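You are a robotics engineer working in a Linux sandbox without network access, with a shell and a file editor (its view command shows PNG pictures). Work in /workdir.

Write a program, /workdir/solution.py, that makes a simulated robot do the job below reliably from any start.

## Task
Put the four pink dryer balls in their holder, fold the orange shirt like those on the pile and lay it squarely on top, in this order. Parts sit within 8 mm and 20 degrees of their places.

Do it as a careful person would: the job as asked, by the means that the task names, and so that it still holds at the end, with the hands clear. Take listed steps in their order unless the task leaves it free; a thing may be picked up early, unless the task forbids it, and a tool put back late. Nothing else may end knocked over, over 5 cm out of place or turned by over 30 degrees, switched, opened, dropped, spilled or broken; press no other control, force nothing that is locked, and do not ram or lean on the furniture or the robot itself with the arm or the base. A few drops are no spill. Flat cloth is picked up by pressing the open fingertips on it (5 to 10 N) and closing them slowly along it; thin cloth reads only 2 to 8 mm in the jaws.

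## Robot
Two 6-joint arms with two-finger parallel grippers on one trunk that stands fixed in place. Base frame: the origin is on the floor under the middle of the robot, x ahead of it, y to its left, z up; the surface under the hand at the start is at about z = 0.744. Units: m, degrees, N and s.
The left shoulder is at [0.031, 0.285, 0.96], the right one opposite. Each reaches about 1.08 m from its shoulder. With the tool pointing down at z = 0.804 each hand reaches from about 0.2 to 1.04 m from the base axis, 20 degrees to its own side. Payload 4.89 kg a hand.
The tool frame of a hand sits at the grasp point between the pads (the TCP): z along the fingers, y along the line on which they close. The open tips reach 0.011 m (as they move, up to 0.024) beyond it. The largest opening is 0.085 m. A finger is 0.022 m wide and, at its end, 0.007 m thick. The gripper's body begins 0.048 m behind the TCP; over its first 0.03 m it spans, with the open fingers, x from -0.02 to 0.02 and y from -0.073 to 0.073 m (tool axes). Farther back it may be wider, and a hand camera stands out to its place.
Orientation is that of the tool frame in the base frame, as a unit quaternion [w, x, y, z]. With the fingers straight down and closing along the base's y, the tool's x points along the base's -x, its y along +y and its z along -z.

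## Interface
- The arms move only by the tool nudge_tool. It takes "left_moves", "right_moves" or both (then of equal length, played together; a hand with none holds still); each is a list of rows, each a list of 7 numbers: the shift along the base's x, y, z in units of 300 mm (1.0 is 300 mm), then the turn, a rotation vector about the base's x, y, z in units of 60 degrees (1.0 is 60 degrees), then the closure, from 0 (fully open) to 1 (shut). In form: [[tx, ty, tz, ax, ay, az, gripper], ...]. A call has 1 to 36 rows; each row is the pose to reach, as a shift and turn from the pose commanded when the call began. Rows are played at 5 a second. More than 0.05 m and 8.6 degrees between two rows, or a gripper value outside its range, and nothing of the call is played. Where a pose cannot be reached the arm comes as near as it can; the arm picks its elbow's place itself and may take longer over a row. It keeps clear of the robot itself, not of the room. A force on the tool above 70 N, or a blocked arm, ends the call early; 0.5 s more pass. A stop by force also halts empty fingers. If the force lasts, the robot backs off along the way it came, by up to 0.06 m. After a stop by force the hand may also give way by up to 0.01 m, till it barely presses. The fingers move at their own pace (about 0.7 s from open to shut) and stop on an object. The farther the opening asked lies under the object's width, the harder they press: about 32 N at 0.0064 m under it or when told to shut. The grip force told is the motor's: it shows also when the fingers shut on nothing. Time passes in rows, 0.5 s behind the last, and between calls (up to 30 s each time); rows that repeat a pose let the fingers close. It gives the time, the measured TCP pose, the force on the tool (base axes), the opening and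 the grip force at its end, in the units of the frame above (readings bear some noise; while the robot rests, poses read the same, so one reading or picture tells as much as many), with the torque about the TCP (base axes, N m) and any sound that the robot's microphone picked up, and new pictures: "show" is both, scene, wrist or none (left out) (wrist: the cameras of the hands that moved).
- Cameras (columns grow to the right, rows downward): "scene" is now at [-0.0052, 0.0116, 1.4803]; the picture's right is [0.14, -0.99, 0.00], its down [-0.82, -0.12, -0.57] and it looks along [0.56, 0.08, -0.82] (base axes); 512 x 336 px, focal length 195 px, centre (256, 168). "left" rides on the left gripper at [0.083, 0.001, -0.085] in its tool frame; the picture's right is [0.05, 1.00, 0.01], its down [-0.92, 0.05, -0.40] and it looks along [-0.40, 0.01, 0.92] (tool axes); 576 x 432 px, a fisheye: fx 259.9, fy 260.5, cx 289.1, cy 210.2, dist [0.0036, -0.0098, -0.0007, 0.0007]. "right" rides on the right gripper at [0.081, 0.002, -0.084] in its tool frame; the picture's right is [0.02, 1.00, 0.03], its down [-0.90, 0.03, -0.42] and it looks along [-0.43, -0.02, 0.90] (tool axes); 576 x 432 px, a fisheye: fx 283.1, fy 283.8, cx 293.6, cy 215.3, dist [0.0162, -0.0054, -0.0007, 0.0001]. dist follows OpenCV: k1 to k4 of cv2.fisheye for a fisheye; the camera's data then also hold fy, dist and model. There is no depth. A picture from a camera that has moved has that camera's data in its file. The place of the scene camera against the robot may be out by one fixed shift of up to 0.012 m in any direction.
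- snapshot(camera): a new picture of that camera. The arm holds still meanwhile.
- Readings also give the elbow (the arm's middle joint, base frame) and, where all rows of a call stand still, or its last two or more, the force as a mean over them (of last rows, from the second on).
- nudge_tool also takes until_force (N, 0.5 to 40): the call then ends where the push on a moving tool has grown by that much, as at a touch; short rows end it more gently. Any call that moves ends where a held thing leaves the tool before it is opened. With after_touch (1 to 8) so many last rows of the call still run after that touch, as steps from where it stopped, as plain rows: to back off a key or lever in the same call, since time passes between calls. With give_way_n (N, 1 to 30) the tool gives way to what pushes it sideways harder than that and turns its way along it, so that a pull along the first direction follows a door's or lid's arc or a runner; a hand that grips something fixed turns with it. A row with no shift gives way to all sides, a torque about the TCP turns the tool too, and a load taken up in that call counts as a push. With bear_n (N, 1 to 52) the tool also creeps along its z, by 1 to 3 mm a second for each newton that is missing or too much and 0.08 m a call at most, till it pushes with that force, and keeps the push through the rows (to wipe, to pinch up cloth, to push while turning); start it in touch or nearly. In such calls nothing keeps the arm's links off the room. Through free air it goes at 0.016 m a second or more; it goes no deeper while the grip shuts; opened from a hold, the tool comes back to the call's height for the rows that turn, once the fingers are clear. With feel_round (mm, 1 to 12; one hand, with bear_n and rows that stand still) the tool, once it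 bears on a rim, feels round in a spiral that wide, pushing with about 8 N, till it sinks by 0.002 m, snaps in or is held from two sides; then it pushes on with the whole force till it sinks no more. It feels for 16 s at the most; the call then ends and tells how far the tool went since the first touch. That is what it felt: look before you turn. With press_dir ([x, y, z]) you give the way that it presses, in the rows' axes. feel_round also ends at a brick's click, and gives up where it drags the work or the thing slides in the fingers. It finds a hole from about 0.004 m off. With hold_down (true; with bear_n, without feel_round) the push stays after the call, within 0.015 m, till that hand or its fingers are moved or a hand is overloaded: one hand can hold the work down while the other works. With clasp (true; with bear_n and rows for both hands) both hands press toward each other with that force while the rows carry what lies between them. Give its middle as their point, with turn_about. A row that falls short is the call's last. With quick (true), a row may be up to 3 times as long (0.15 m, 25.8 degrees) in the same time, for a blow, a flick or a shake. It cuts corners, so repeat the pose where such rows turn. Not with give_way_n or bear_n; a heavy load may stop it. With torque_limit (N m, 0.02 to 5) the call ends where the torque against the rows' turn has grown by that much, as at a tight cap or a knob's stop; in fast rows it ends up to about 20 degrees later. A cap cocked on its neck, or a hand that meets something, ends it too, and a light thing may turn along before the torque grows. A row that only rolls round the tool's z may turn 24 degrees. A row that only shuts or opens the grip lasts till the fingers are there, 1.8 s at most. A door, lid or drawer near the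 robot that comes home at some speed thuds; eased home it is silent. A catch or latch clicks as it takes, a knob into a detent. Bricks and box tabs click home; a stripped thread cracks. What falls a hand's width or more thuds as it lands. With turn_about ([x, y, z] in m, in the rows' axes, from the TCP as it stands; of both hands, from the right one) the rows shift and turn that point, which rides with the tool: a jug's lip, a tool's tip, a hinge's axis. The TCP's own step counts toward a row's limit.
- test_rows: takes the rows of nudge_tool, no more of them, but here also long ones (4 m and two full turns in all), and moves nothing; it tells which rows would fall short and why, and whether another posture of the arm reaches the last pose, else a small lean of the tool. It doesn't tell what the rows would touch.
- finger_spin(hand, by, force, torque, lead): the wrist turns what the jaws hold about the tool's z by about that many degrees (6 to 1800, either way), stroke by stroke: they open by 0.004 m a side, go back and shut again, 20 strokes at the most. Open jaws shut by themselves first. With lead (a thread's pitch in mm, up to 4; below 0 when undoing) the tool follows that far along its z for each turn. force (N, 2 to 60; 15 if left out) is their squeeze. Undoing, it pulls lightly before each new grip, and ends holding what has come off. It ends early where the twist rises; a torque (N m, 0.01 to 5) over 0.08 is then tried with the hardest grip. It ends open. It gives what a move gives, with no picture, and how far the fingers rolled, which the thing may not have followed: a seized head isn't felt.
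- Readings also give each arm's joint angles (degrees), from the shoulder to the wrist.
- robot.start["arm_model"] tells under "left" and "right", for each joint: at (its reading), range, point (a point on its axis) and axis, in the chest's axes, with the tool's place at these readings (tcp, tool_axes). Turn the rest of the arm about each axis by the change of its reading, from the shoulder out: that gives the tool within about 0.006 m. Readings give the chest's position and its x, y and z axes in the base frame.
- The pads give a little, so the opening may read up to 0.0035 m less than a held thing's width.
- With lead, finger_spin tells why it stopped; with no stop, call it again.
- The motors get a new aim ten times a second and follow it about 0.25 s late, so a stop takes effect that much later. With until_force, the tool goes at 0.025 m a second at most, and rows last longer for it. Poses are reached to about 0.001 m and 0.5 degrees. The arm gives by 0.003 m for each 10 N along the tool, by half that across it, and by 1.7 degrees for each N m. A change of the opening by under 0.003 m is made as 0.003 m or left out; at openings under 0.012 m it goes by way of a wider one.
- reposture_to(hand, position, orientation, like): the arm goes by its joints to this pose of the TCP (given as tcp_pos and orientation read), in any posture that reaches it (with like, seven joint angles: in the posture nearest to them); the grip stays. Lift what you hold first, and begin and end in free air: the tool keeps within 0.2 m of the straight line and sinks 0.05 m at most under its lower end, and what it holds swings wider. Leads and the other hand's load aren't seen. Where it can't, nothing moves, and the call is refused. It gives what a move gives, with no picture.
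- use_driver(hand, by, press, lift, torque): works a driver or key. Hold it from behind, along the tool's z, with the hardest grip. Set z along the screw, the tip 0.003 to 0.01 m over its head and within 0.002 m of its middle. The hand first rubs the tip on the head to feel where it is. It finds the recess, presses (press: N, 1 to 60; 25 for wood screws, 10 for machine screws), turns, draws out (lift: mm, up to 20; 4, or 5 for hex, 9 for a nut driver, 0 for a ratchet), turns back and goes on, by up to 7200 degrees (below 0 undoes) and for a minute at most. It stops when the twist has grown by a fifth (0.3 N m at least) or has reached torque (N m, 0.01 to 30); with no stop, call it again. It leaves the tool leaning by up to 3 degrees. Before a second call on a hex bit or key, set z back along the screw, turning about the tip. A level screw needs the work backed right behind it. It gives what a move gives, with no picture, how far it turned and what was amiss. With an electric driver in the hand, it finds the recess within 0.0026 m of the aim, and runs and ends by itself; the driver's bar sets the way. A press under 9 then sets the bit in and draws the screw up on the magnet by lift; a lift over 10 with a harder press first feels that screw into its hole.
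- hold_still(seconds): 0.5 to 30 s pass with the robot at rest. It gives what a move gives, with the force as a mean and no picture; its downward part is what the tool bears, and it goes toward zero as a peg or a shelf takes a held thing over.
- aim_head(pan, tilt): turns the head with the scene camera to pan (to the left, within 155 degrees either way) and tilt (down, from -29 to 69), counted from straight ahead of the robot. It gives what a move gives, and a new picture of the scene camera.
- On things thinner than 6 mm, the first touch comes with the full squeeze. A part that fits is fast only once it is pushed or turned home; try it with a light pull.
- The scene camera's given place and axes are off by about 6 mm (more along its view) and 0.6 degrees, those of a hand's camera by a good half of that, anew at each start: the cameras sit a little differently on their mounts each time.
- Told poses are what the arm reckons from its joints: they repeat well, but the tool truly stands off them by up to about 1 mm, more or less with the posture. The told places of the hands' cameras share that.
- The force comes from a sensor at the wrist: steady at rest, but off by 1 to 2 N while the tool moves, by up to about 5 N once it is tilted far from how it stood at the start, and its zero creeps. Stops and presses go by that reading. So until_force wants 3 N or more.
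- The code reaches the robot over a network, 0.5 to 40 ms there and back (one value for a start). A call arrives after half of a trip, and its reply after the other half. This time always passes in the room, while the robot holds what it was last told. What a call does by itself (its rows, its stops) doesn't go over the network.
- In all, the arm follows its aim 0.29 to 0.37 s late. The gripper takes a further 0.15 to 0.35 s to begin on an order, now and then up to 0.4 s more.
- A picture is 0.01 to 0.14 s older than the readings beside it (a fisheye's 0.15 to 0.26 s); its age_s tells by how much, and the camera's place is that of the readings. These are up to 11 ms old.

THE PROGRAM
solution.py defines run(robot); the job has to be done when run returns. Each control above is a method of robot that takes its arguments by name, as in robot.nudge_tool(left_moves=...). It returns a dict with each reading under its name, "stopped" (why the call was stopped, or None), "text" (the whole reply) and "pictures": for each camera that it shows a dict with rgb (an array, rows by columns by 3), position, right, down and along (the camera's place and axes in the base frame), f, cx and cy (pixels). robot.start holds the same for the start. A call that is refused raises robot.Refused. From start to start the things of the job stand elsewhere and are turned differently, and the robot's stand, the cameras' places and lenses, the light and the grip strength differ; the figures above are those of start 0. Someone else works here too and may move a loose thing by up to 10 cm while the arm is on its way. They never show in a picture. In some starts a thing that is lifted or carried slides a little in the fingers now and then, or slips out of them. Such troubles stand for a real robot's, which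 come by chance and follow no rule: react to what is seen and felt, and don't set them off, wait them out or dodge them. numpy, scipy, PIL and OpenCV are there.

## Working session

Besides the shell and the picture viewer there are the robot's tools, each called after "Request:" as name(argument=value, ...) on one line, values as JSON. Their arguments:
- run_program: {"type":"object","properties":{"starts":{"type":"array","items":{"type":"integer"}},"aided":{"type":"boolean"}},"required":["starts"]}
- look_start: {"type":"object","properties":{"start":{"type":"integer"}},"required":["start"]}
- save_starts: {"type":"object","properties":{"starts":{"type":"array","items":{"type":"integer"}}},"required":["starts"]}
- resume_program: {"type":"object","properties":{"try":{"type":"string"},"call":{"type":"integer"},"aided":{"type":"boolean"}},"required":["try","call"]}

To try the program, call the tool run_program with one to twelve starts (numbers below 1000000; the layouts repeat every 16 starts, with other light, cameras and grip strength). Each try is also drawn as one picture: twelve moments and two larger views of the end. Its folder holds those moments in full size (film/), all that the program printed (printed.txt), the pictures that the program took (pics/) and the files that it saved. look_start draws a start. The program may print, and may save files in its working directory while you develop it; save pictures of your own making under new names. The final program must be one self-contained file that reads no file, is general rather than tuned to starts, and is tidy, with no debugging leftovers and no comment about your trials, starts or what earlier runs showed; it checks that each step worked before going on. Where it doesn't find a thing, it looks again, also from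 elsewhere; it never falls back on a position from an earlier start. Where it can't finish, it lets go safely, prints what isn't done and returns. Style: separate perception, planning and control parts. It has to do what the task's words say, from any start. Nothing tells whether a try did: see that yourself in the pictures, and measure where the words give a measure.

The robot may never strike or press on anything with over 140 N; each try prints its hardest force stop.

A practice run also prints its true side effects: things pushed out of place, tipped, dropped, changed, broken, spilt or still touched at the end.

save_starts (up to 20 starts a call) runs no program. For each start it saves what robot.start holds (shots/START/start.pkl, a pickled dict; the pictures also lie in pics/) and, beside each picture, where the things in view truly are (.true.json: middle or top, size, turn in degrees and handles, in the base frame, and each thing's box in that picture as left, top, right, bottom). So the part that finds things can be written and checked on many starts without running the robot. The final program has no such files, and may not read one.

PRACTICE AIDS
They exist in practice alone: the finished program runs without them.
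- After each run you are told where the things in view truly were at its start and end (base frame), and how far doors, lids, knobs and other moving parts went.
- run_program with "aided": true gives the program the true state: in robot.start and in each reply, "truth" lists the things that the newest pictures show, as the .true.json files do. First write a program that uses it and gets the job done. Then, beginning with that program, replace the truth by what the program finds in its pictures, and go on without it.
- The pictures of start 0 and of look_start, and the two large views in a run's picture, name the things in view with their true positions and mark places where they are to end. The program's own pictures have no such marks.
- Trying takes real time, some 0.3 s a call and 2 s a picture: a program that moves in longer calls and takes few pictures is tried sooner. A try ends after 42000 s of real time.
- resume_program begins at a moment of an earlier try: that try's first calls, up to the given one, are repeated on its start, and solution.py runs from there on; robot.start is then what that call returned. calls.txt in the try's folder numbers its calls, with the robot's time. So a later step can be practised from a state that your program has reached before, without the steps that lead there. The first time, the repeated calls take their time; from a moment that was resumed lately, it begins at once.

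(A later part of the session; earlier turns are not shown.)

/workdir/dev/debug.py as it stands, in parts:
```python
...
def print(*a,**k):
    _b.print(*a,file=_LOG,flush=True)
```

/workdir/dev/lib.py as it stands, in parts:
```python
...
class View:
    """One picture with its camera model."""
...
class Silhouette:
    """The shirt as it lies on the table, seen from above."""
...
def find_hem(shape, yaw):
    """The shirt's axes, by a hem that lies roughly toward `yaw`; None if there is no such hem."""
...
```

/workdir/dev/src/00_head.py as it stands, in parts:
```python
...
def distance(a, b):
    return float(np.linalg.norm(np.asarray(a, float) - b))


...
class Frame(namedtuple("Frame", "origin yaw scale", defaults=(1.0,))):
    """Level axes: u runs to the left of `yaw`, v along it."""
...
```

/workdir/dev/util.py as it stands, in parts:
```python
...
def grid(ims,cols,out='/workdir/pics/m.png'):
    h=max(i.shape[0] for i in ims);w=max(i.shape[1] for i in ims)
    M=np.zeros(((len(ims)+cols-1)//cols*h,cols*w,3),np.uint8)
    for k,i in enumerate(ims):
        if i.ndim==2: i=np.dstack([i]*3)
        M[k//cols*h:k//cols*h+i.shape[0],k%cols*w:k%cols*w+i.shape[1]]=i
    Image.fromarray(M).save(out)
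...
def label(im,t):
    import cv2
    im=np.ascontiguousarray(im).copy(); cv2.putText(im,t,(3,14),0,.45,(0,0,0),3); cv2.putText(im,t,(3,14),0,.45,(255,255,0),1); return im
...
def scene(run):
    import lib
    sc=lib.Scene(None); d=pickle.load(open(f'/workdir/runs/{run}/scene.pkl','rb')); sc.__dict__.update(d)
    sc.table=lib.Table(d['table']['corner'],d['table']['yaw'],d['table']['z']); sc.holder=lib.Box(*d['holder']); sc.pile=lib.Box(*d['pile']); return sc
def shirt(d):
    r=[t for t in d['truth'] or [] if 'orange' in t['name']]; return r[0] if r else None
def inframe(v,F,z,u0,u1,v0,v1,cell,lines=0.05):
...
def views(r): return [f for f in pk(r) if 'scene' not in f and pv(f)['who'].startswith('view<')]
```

View /workdir/pics/a.png

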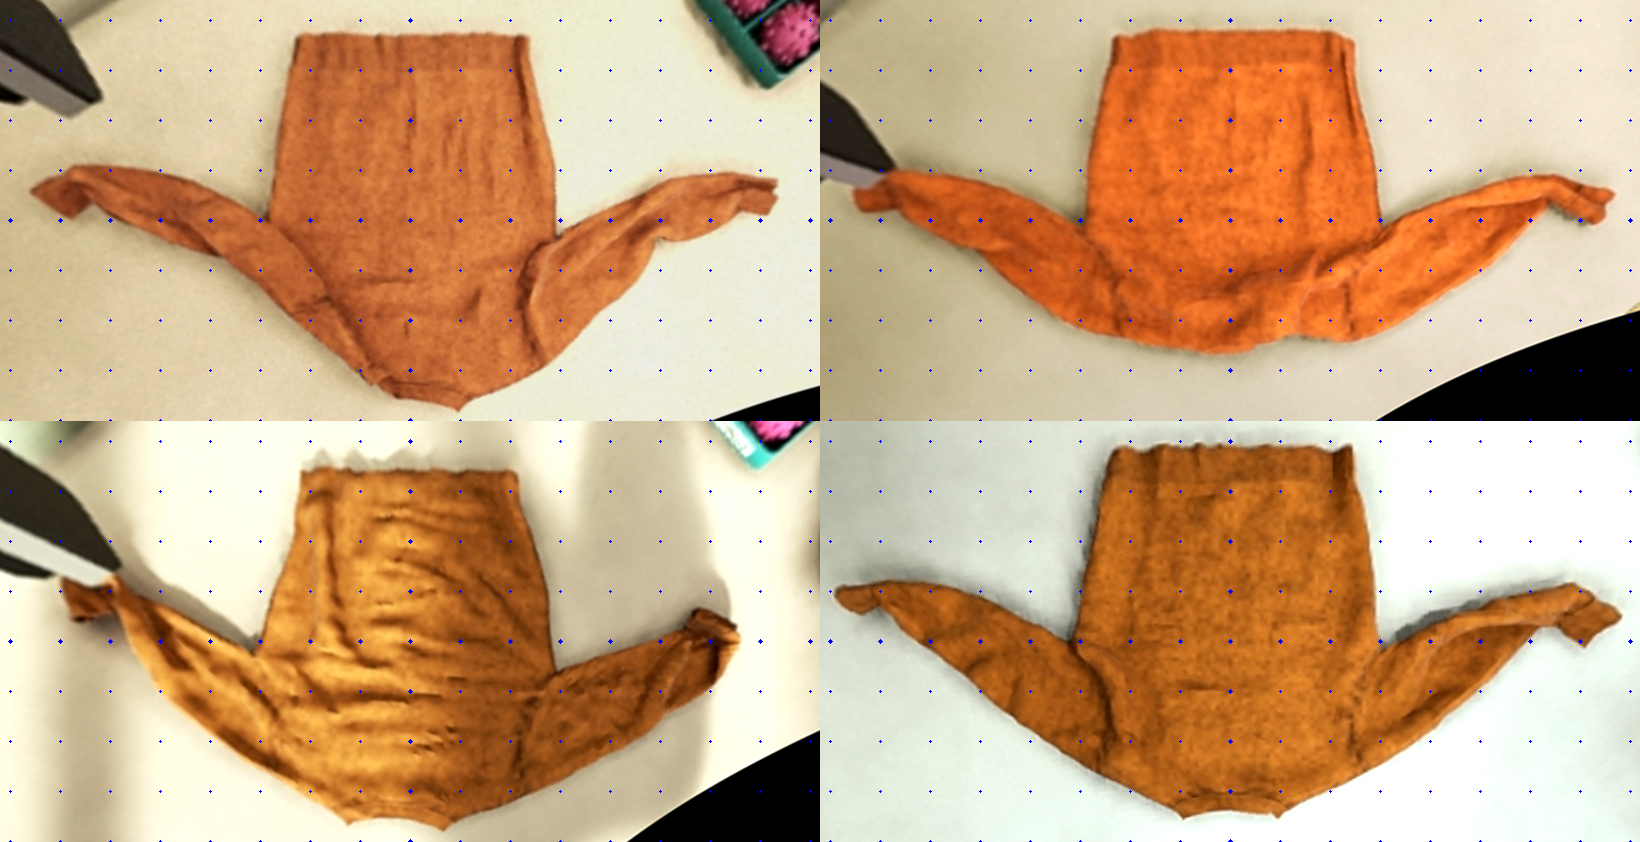

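View /workdir/pics/m.png

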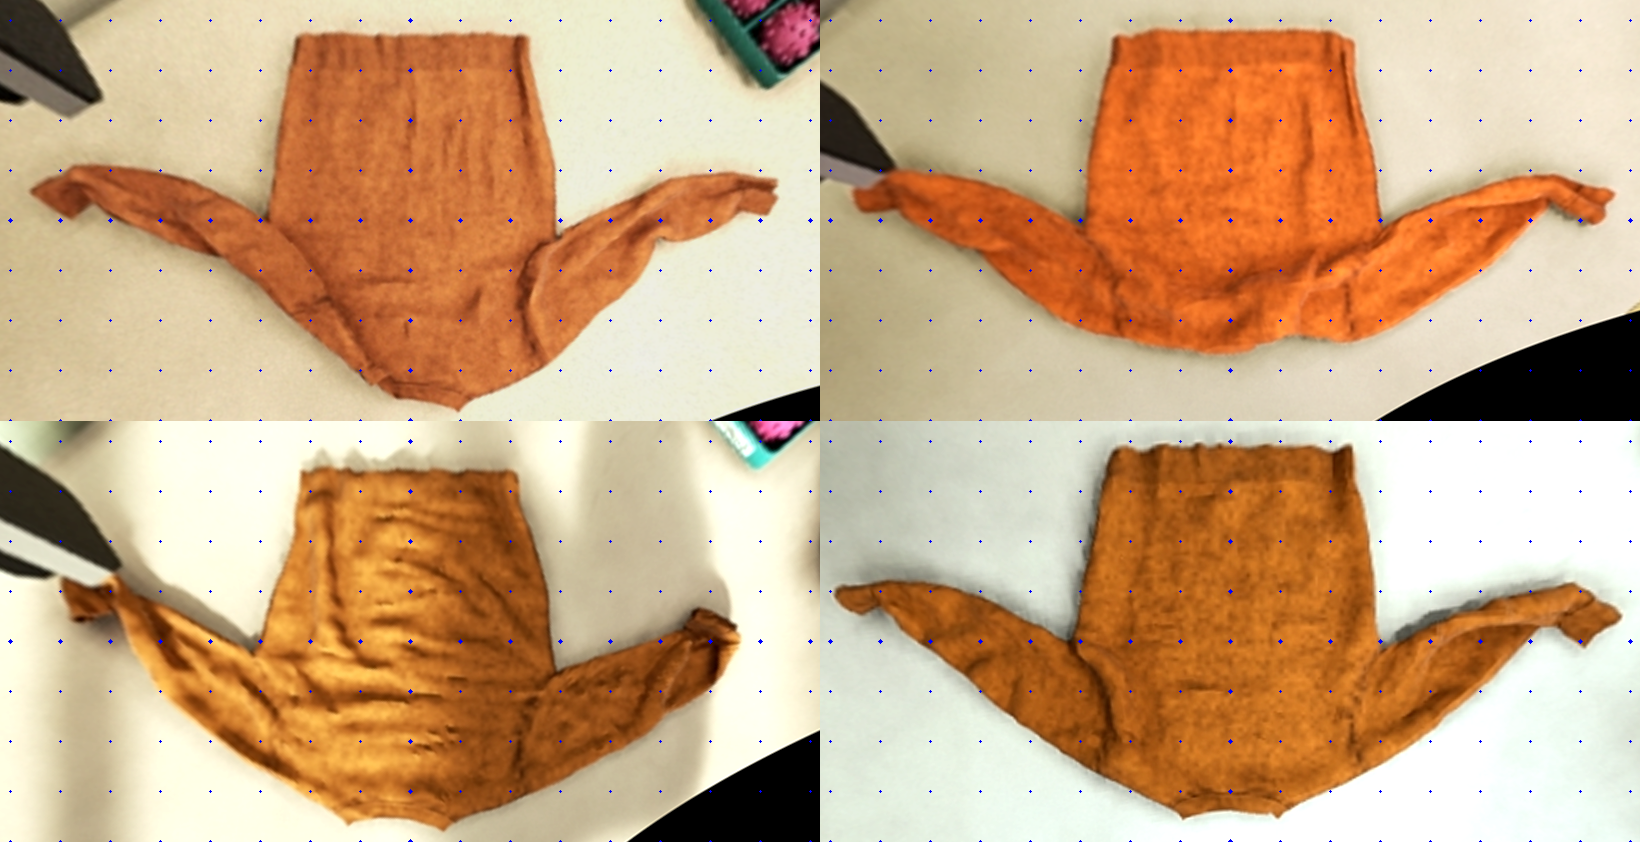

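```bash
cd /workdir/dev; python3 - <<'E'
import cv2; from util import *; from lib import *
ims=[];im2=[]
for s in (0,2,3,4,5,6,7,8,9,10,13):
    r=f'007_start{s}'; sc=scene(r); d=pv(views(r)[1]); v=View(d['pic']); S=Silhouette(v,sc.table,v.pos[:2],sc.z+.003); F=find_hem(S,-15)
    ims.append(label(inframe(v,F,sc.z+.003,-.25,.25,-.28,.22,.0012,0)[0],str(s)))
    f=[f for f in pk(r) if pv(f)['who'].startswith('_shirt<_run')][0]; d=pv(f); v=View(d['pic']); t=shirt(d); 
    im2.append(label(v.rgb[:,60:460],str(s)))
grid(ims,4,'../pics/a.png'); grid(im2,4)
E
sed -n '/^SPAN/,$p' ../runs/007_start8/log.txt | grep -v SHIRT | cut -c1-200
```

```text
SPAN 0.7514135325885255
[91] lay_by_cuffs<_run<run rows=15 dt=3.7 t=135.0 real=831 l:[0.591,0.43,0.773] F[0.9,-1.8,0.2] g3.0 r:[0.604,-0.322,0.772] F[0.5,0.9,0.1] g3.4 
[92] release<lay_by_cuffs<_run rows=4 dt=1.4 t=136.4 real=852 l:[0.591,0.43,0.832] F[0.7,0.1,-0.9] g40.3 r:[0.604,-0.322,0.833] F[-0.2,0.0,-0.6] g40.3 
[93] view<silhouette<_run rows=10q dt=2.7 t=139.1 real=855 l:[0.692,0.057,1.05] F[-0.2,-0.2,0.2] g85.1 r:[0.42,-0.581,1.036] F[-0.2,0.1,-0.8] g85.1 
[95] pinch<_run<run rows=18q dt=5.8 t=144.9 real=895 l:[0.776,0.166,0.762] F[0.3,-1.7,3.2] g3.4 r:[0.802,-0.036,0.762] F[0.2,1.1,2.9] g2.3 
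COST 0.005905105467890704
[96] _run<run<<module> rows=22q dt=5.3 t=150.2 real=952 cpu=0.2 l:[0.388,0.154,1.26] F[0.4,-0.4,-0.4] g3.4 r:[0.366,-0.031,1.26] F[-0.2,0.1,-0.7] g2.3 
[98] _run<run<<module> rows=18 dt=4.3 t=154.5 real=1007 l:[0.869,0.095,0.763] F[-0.8,0.1,2.7] g3.4 r:[0.847,-0.09,0.763] F[-1.8,0.4,3.0] g2.3 
[99] release<_run<run rows=6 dt=2.8 t=157.3 real=1043 l:[0.869,0.095,0.823] F[0.3,-0.1,0.2] g30.4 r:[0.846,-0.09,0.822] F[-0.5,0.1,-0.5] g30.0 
[100] view<silhouette<_run rows=12q dt=3.1 t=160.4 real=1046 l:[0.635,0.028,1.111] F[0.3,0.4,0.0] g84.7 r:[0.42,-0.58,1.036] F[-0.4,0.0,-0.2] g85.1 
[103] view<_run<run rows=5q dt=1.8 t=162.2 real=1048 l:[0.598,0.04,0.871] F[0.3,-0.6,0.3] g84.7 r:[0.42,-0.58,1.036] F[0.0,0.1,-0.7] g85.1 
[105] pinch<_run<run rows=16q dt=5.5 t=167.7 real=1101 l:[0.461,0.214,0.762] F[0.6,-0.3,1.3] g4.6 r:[0.432,-0.047,0.762] F[-0.1,0.2,2.9] g3.4 
[106] _run<run<<module> rows=19 dt=4.5 t=172.2 real=1201 l:[0.757,0.367,0.764] F[0.1,0.0,0.6] g4.6 r:[0.664,-0.323,0.764] F[-0.4,-0.4,0.8] g3.4 
[107] release<_run<run rows=6 dt=2.7 t=174.9 real=1242 l:[0.757,0.367,0.823] F[0.2,-0.3,-0.4] g40.3 r:[0.665,-0.322,0.823] F[-0.2,0.2,-0.8] g40.3 
[108] view<silhouette<_run rows=9q dt=2.5 t=177.4 real=1244 l:[0.643,0.03,1.111] F[0.1,-0.1,-0.4] g84.7 r:[0.42,-0.58,1.036] F[0.1,0.0,-0.6] g85.1 
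[111] pinch<_run<run rows=14q dt=9.2 t=186.6 real=1376 l:[0.726,0.273,0.762] F[-0.2,-0.3,3.5] g4.2 r:[0.42,-0.58,1.036] F[-0.2,0.5,-0.2] g85.1 
[112] _run<run<<module> rows=11 dt=2.8 t=189.4 real=1437 l:[0.641,-0.027,0.775] F[0.3,-0.1,0.6] g4.2 
[113] release<_run<run rows=4 dt=1.5 t=190.9 real=1457 l:[0.641,-0.027,0.834] F[0.0,0.1,-0.3] g35.3 
[114] view<silhouette<_run rows=6q dt=2.5 t=193.4 real=1458 l:[0.647,0.028,1.071] F[-0.2,-0.2,-0.1] g85.1 r:[0.42,-0.58,1.036] F[-0.4,-0.1,0.1] g85.1 
[117] pinch<_run<run rows=17q dt=5.6 t=199.0 real=1529 l:[0.42,0.581,1.036] F[0.4,-0.2,0.0] g85.1 r:[0.673,-0.228,0.764] F[-0.3,-0.6,6.8] g4.9 
[118] _run<run<<module> rows=11 dt=2.9 t=201.9 real=1600 r:[0.653,0.082,0.776] F[-0.3,0.0,0.3] g4.9 
[119] release<_run<run rows=4 dt=1.4 t=203.3 real=1635 r:[0.653,0.082,0.836] F[0.0,0.1,-0.7] g35.0 
[120] view<silhouette<_run rows=12q dt=3.1 t=206.4 real=1639 l:[0.647,0.028,1.071] F[0.2,0.0,0.0] g85.1 r:[0.42,-0.581,1.036] F[-0.2,-0.2,-0.2] g85.1 
[123] pinch<_run<run rows=13q dt=4.4 t=210.8 real=1690 l:[0.869,0.084,0.764] F[1.2,-1.1,4.3] g4.2 r:[0.42,-0.581,1.036] F[0.0,0.0,-0.4] g85.1 
[124] _run<run<<module> rows=6 dt=1.9 t=212.7 real=1722 l:[0.855,0.04,0.771] F[0.0,0.3,0.5] g3.4 
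[125] release<_run<run rows=4 dt=1.8 t=214.5 real=1750 l:[0.855,0.04,0.83] F[0.0,-0.1,-0.8] g24.7 
[126] view<silhouette<_run rows=6q dt=1.9 t=216.4 real=1756 l:[0.66,0.027,1.011] F[0.3,0.2,0.0] g85.1 r:[0.42,-0.581,1.036] F[-0.9,0.5,-0.1] g85.1 
[129] pinch<_run<run rows=18q dt=5.2 t=221.6 real=1812 l:[0.42,0.581,1.036] F[0.9,-0.3,0.0] g85.1 r:[0.866,-0.068,0.764] F[-0.4,1.7,5.7] g2.7 
[130] _run<run<<module> rows=6 dt=1.9 t=223.5 real=1847 r:[0.847,-0.03,0.77] F[0.1,-0.3,0.5] g2.7 
[131] release<_run<run rows=4 dt=1.8 t=225.3 real=1870 r:[0.847,-0.031,0.83] F[-0.3,0.4,-0.9] g24.7 
[132] view<silhouette<_run rows=12q dt=3.1 t=228.4 real=1873 l:[0.66,0.026,1.011] F[0.0,-0.3,-0.1] g85.1 r:[0.42,-0.581,1.035] F[-0.3,0.4,0.0] g85.1 
[135] _run<run<<module> rows=16q dt=14.2 t=242.6 real=2084 l:[0.557,0.131,0.765] F[2.2,-0.7,3.5] g5.3 r:[0.54,-0.066,0.764] F[-1.9,1.2,0.6] g4.6 
[136] _run<run<<module> rows=15 dt=3.7 t=246.3 real=2147 l:[0.847,0.105,0.782] F[1.1,-1.1,0.0] g4.9 r:[0.826,-0.092,0.783] F[-2.4,1.6,0.0] g4.6 
[137] release<_run<run rows=4 dt=1.4 t=247.7 real=2170 l:[0.849,0.121,0.84] F[1.4,-0.4,0.2] g35.0 r:[0.824,-0.107,0.839] F[-2.0,1.1,-0.8] g35.3 
[138] view<_run<run rows=11q dt=2.9 t=250.6 real=2181 l:[0.797,0.012,0.931] F[0.5,-0.4,-0.3] g84.7 r:[0.419,-0.58,1.036] F[0.1,-0.1,0.2] g85.1 
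```

View /workdir/pics/a.png

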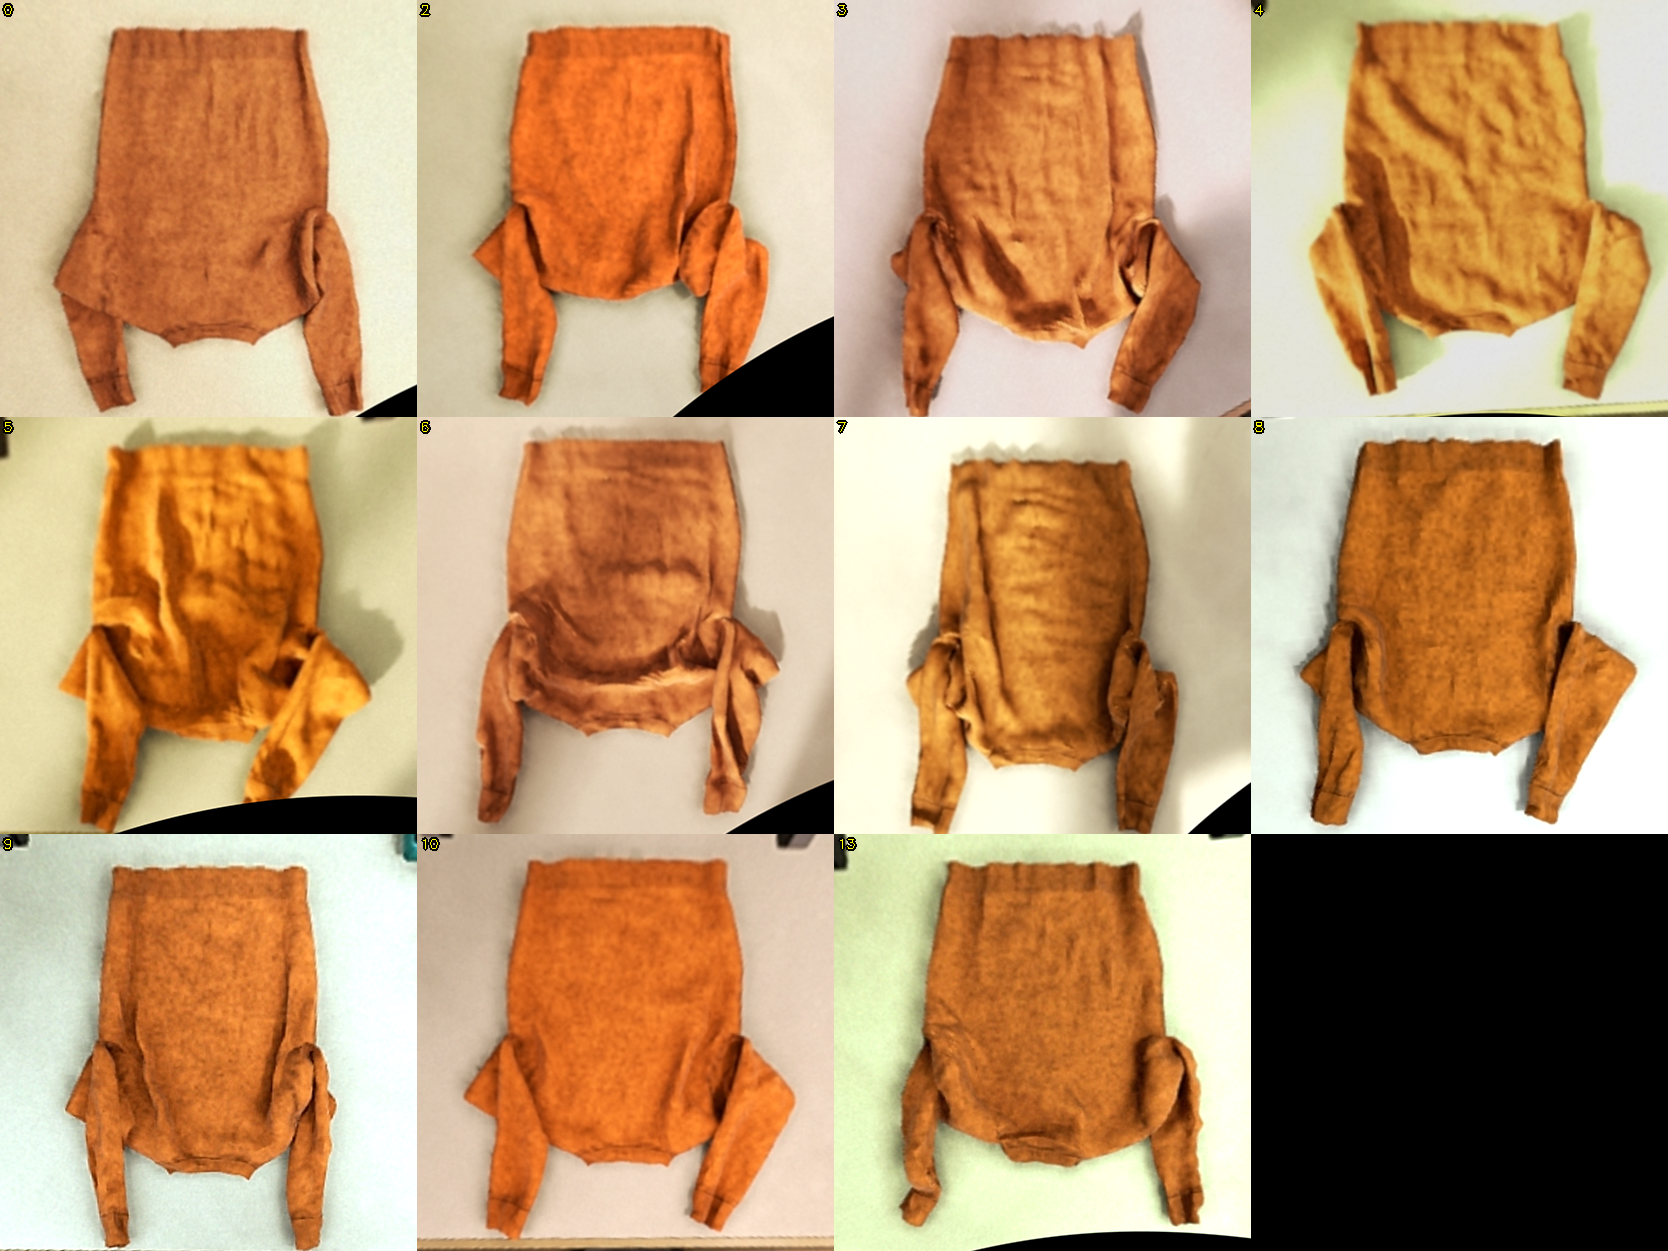

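View /workdir/pics/m.png

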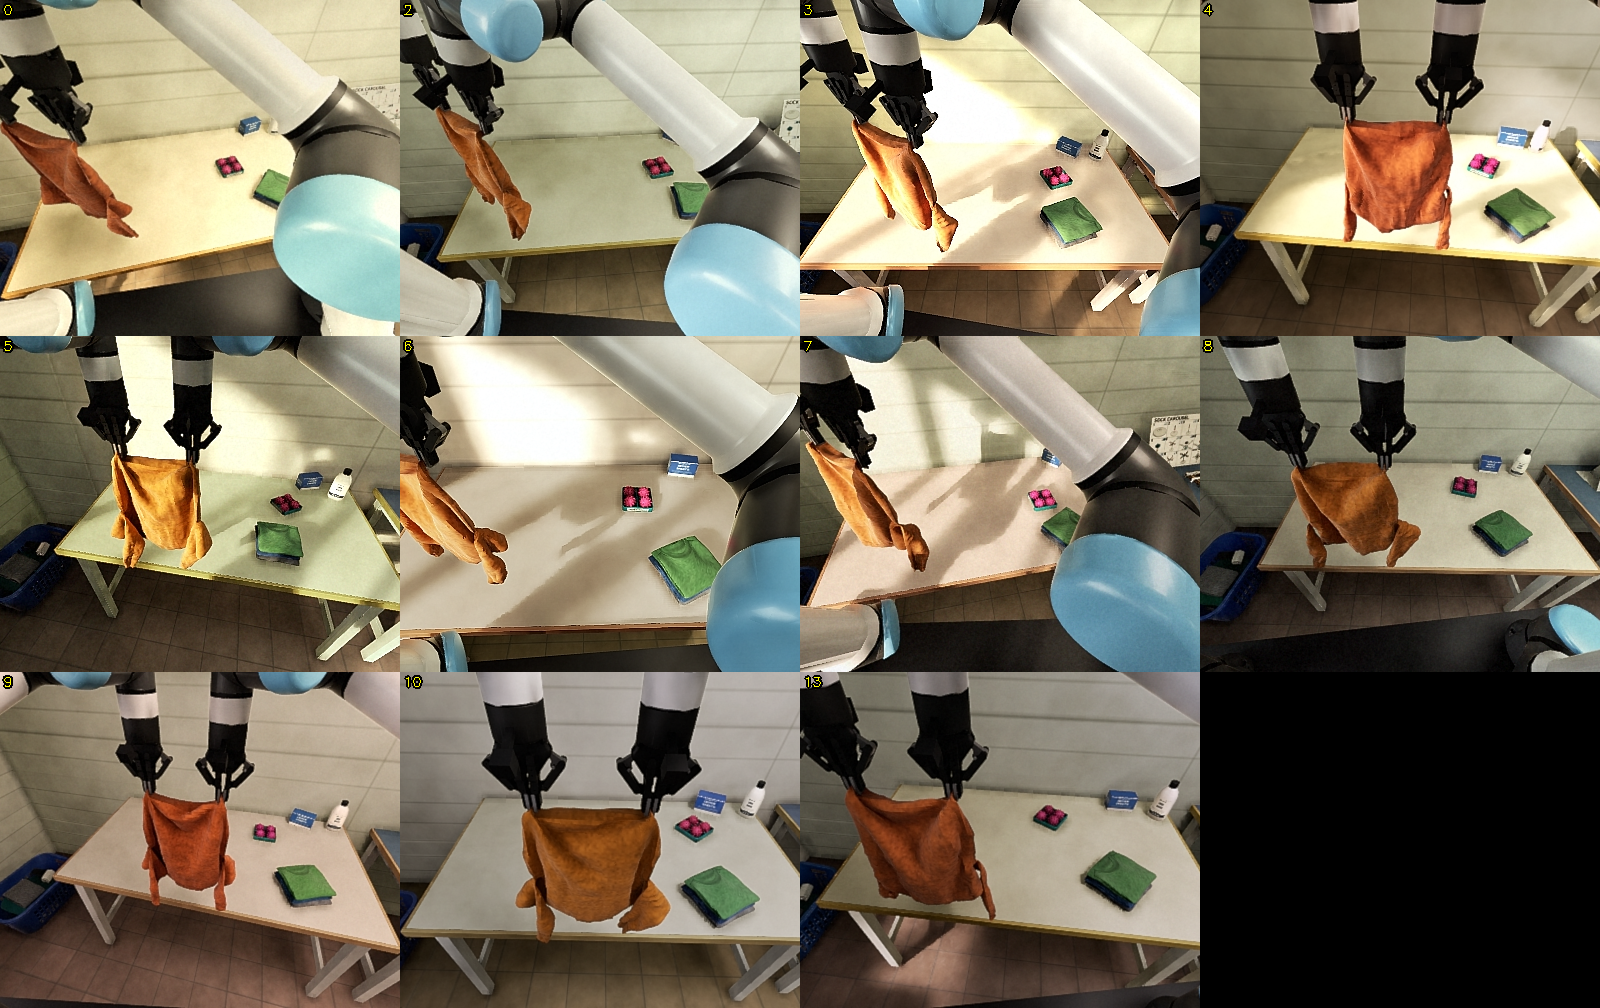

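```bash
cd /workdir/dev; grep 'SHIRT packet' ../runs/007_start{0,8,9}/log.txt | cut -c1-130; python3 - <<'E'
import cv2; from util import *; from lib import *
ims=[]
for s in range(16):
    r=[x for x in (f'007_start{s}',f'006_start{s}',f'005_start{s}') if glob.glob(f'../runs/{x}/scene.pkl')][0]
    sc=scene(r); fs=[f for f in pk(r) if 'right' in f][:20]
    def sl(f):
        p=np.array(pv(f)['pic']['position']); return distance(p[:2]+[.1,0],sc.pile.centre)/max(p[2]-sc.z-.07,.01)
    d=pv(min(fs,key=sl)); v=View(d['pic'])
    t=max([t for t in d['truth'] if 'folded' in t['name']],key=lambda t:t['centre'][2])
    if s<3: print(t)
    print(s,np.round(sc.pile.centre-t['centre'][:2],3),np.round(sc.pile.size,3),t.get('size'),round(t.get('top_z',0)-sc.z,3))
    ims.append(label(inframe(v,Frame(sc.pile.centre,sc.pile.yaw),sc.z+.07,-.12,.12,-.12,.12,.0009,0)[0],str(s)))
grid(ims,6)
E
```

```text
../runs/007_start0/log.txt:   SHIRT packet 140 {'centre': [0.753, 0.09, 0.761], 'top_z': 0.789, 'own_corners': [[0.763, 0.155, 0.7
../runs/007_start8/log.txt:   SHIRT packet 140 {'centre': [0.776, 0.012, 0.753], 'top_z': 0.781, 'own_corners': [[0.729, 0.066, 0.
../runs/007_start9/log.txt:   SHIRT packet 134 {'centre': [0.88, -0.027, 0.76], 'top_z': 0.803, 'own_corners': [[0.907, -0.082, 0.
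{'name': 'folded toddler shirt', 'centre': [0.486, -0.468, 0.804], 'corners': [[0.611, -0.456, 0.815], [0.483, -0.341, 0.815], [0.373, -0.455, 0.816], [0.486, -0.591, 0.815]], 'top_z': 0.817}
0 [-0.001  0.01 ] [0.172 0.172] None 0.073Traceback (most recent call last):
  File "<stdin>", line 9, in <module>
ValueError: max() iterable argument is empty
```

View /workdir/pics/m.png

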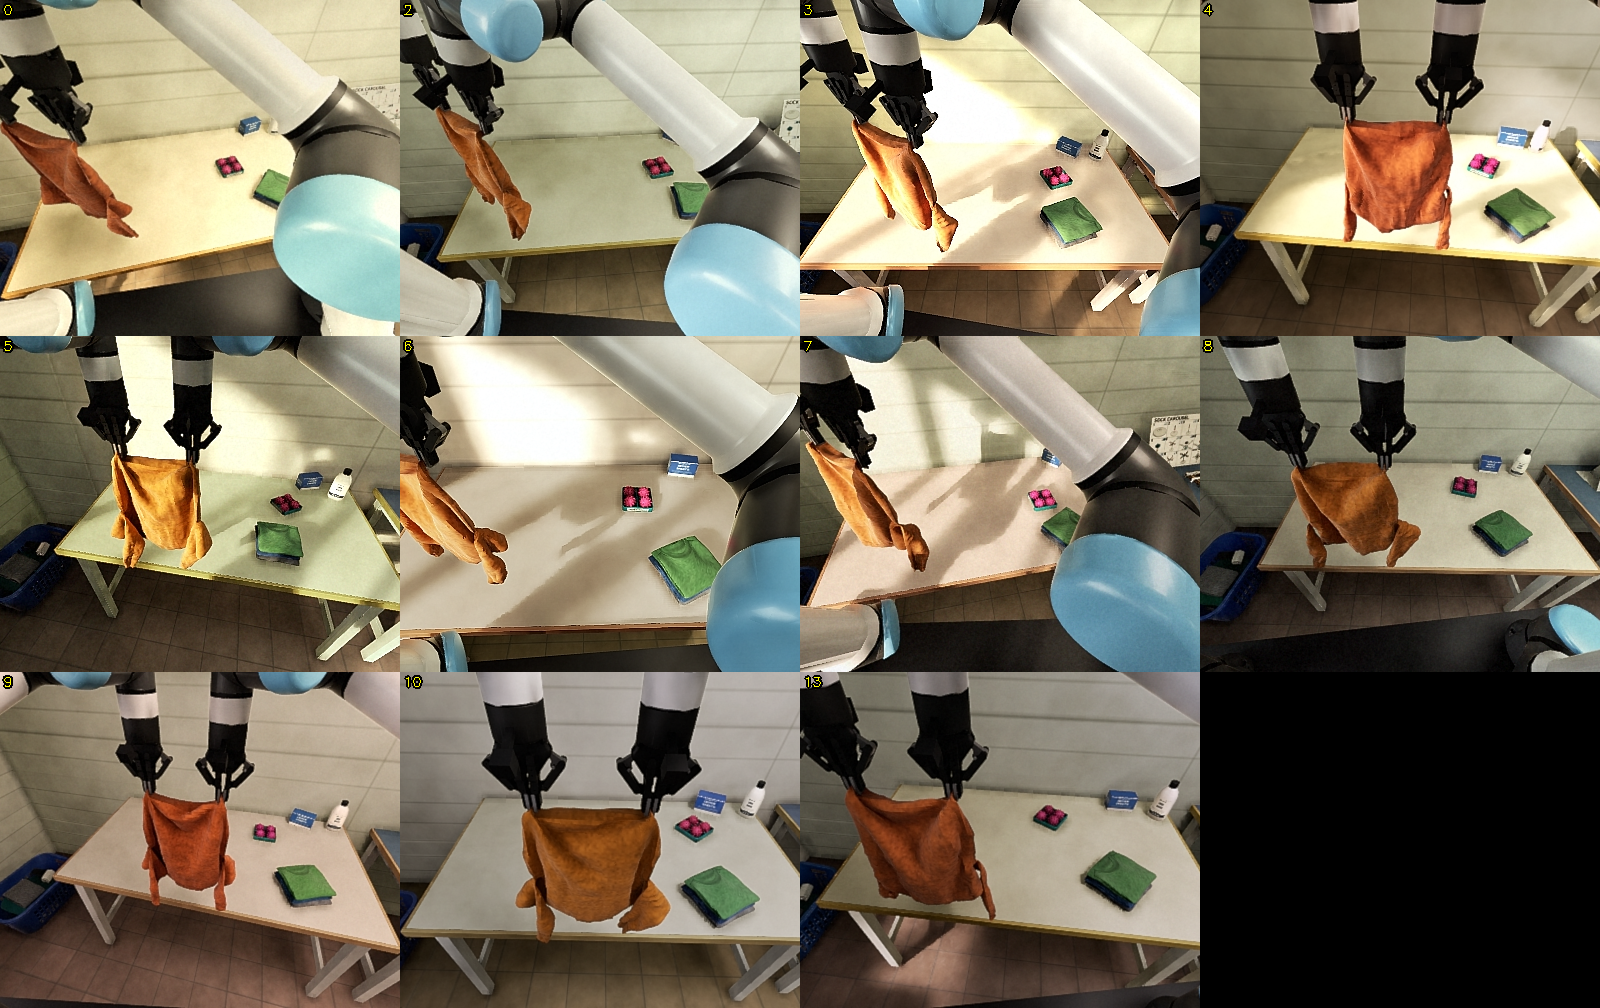

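```bash
cd /workdir/dev; ls -la . src exp; wc -l src/*.py exp/*.py; cat build.py; cat src/00_head.py
```

```text
.:
total 112
drwxr-xr-x 4 agent agent  4096 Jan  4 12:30 .
drwxr-xr-x 7 agent agent  4096 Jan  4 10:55 ..
-rw-r--r-- 1 agent agent  2934 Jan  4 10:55 base0.py
-rw-r--r-- 1 agent agent   564 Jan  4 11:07 build.py
-rw-r--r-- 1 agent agent  1473 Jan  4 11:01 cam0.py
-rw-r--r-- 1 agent agent  2326 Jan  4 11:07 debug.py
-rw-r--r-- 1 agent agent   323 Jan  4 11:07 ed.py
drwxr-xr-x 2 agent agent  4096 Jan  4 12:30 exp
-rw-r--r-- 1 agent agent 52302 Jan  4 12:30 lib.py
-rw-r--r-- 1 agent agent   774 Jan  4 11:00 mont.py
-rw-r--r-- 1 agent agent   651 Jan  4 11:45 sheet.py
drwxr-xr-x 2 agent agent  4096 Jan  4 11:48 src
-rw-r--r-- 1 agent agent   844 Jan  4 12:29 t1.py
-rw-r--r-- 1 agent agent   794 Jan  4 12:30 t2.py
-rw-r--r-- 1 agent agent  1235 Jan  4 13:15 tops.py
-rw-r--r-- 1 agent agent  2434 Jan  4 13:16 util.py

exp:
total 36
drwxr-xr-x 2 agent agent 4096 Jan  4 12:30 .
drwxr-xr-x 4 agent agent 4096 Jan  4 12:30 ..
-rw-r--r-- 1 agent agent  308 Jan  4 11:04 balls.py
-rw-r--r-- 1 agent agent 1182 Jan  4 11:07 cl.py
-rw-r--r-- 1 agent agent 3680 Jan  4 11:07 e3.py
-rw-r--r-- 1 agent agent 1548 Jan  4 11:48 e4.py
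-rw-r--r-- 1 agent agent 5189 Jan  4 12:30 e5.py
-rw-r--r-- 1 agent agent  787 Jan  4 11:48 pre.py

src:
total 80
drwxr-xr-x 2 agent agent  4096 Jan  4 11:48 .
drwxr-xr-x 4 agent agent  4096 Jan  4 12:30 ..
-rw-r--r-- 1 agent agent  3509 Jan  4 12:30 00_head.py
-rw-r--r-- 1 agent agent 10845 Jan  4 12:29 10_percept.py
-rw-r--r-- 1 agent agent  4275 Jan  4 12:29 12_percept_shirt.py
-rw-r--r-- 1 agent agent  4461 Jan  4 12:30 20_plan.py
-rw-r--r-- 1 agent agent  4453 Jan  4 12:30 22_plan_shirt.py
-rw-r--r-- 1 agent agent  5822 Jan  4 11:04 30_control.py
-rw-r--r-- 1 agent agent 12634 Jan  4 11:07 40_job.py
-rw-r--r-- 1 agent agent  6303 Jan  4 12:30 45_shirt.py
  118 src/00_head.py
  237 src/10_percept.py
   79 src/12_percept_shirt.py
   96 src/20_plan.py
   98 src/22_plan_shirt.py
  124 src/30_control.py
  269 src/40_job.py
  122 src/45_shirt.py
    5 exp/balls.py
   20 exp/cl.py
   57 exp/e3.py
   27 exp/e4.py
   86 exp/e5.py
   11 exp/pre.py
 1349 total
import glob,sys,os
os.chdir('/workdir/dev')
def lib(): return ''.join(open(f).read() for f in sorted(glob.glob('src/*.py')))
if __name__=='__main__':
    s=lib(); open('lib.py','w').write(s)
    if len(sys.argv)>1:
        if sys.argv[1]=='final': s=s.rstrip()+'\n'
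        else:
            import time; s+=f'\n_DEADLINE={time.time()+60*float(os.environ.get("MIN",60))}\n'+open('debug.py').read()
            for a in sys.argv[1:]:
                if a!='dbg': s+='\n'+open(f'exp/{a}.py').read()
        compile(s,'s','exec'); open('../solution.py','w').write(s)
"""Put four dryer balls in their holder, then unfold, fold and stack a toddler shirt.

The file has five parts: geometry, perception, planning, control and the job itself.
Lengths are in metres, angles in degrees, places in the robot's base frame.
"""
from collections import namedtuple

import cv2
import numpy as np
from scipy.ndimage import map_coordinates
from scipy.optimize import least_squares
from scipy.spatial.transform import Rotation

HANDS = ("left", "right")
SIDE = {"left": 1.0, "right": -1.0}
OTHER = {"left": "right", "right": "left"}
NOMINAL_TABLE_Z = 0.744
FULL_GAP = 0.085
FINGER_WIDTH = 0.022
FINGER_THICKNESS = 0.007
UP = np.array([0.0, 0.0, 1.0])


class Stuck(Exception):
    """A step of the job cannot be completed."""


class Setback(Stuck):
    """A step with the shirt went wrong in a way that a new attempt can mend."""


# ======================================================================================
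# Geometry
# ======================================================================================

Pose = namedtuple("Pose", "pos rot gap", defaults=(None, None, None))
Box = namedtuple("Box", "centre size yaw")


def unit(vector):
    vector = np.asarray(vector, float)
    return vector / (np.linalg.norm(vector) + 1e-12)


def distance(a, b):
    return float(np.linalg.norm(np.asarray(a, float) - b))


def heading(yaw):
    return np.array([np.cos(np.radians(yaw)), np.sin(np.radians(yaw))])


def yaw_of(vector):
    return float(np.degrees(np.arctan2(vector[1], vector[0])))


def wrap(angle, period=360.0):
    return (angle + period / 2) % period - period / 2


def left_of(vector):
    return np.array([-vector[1], vector[0]])


def mirrored(half):
    """A symmetric outline from the corners of its one half."""
    half = np.array(half, float)
    return np.vstack([half, half[::-1] * [-1, 1]])


def along(corners, step):
    """Evenly spread places on the line through some corners."""
    corners = np.asarray(corners, float)
    return np.vstack([np.linspace(a, b, int(distance(a, b) / step) + 1, endpoint=False)
                      for a, b in zip(corners, corners[1:])] + [corners[-1:]])


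def at(point, z):
    return np.array([point[0], point[1], z], float)


def turn(axis, angle):
    return cv2.Rodrigues(unit(axis) * np.radians(angle))[0]


def turn_between(start, end):
    """Rotation vector, in degrees and base axes, that takes one orientation to another."""
    return Rotation.from_matrix(end @ start.T).as_rotvec(degrees=True)


def tool_axes(yaw, lean=0.0, roll=0.0):
    """Fingers down and closing across `yaw`, the camera on the side away from `yaw`.

    `lean` swings the fingertips toward `yaw`, `roll` swings them to the left of it.
    """
    return (turn(UP, yaw) @ turn([1, 0, 0], roll) @ turn([0, 1, 0], -lean)
            @ np.diag([-1.0, 1.0, -1.0]))


class Frame(namedtuple("Frame", "origin yaw scale", defaults=(1.0,))):
    """Level axes: u runs to the left of `yaw`, v along it."""

    @property
    def axes(self):
        return np.array([left_of(heading(self.yaw)), heading(self.yaw)])

    def to_base(self, points):
        return self.origin + self.scale * np.asarray(points, float) @ self.axes

    def to_local(self, places):
        return (np.asarray(places, float)[..., :2] - self.origin) @ self.axes.T / self.scale


def tip_reach(gap):
    """How far the fingertips stand beyond the TCP; they swing forward as they close."""
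    return float(np.sqrt(0.057 ** 2 - (gap / 2 - 0.005) ** 2)) - 0.0325
```

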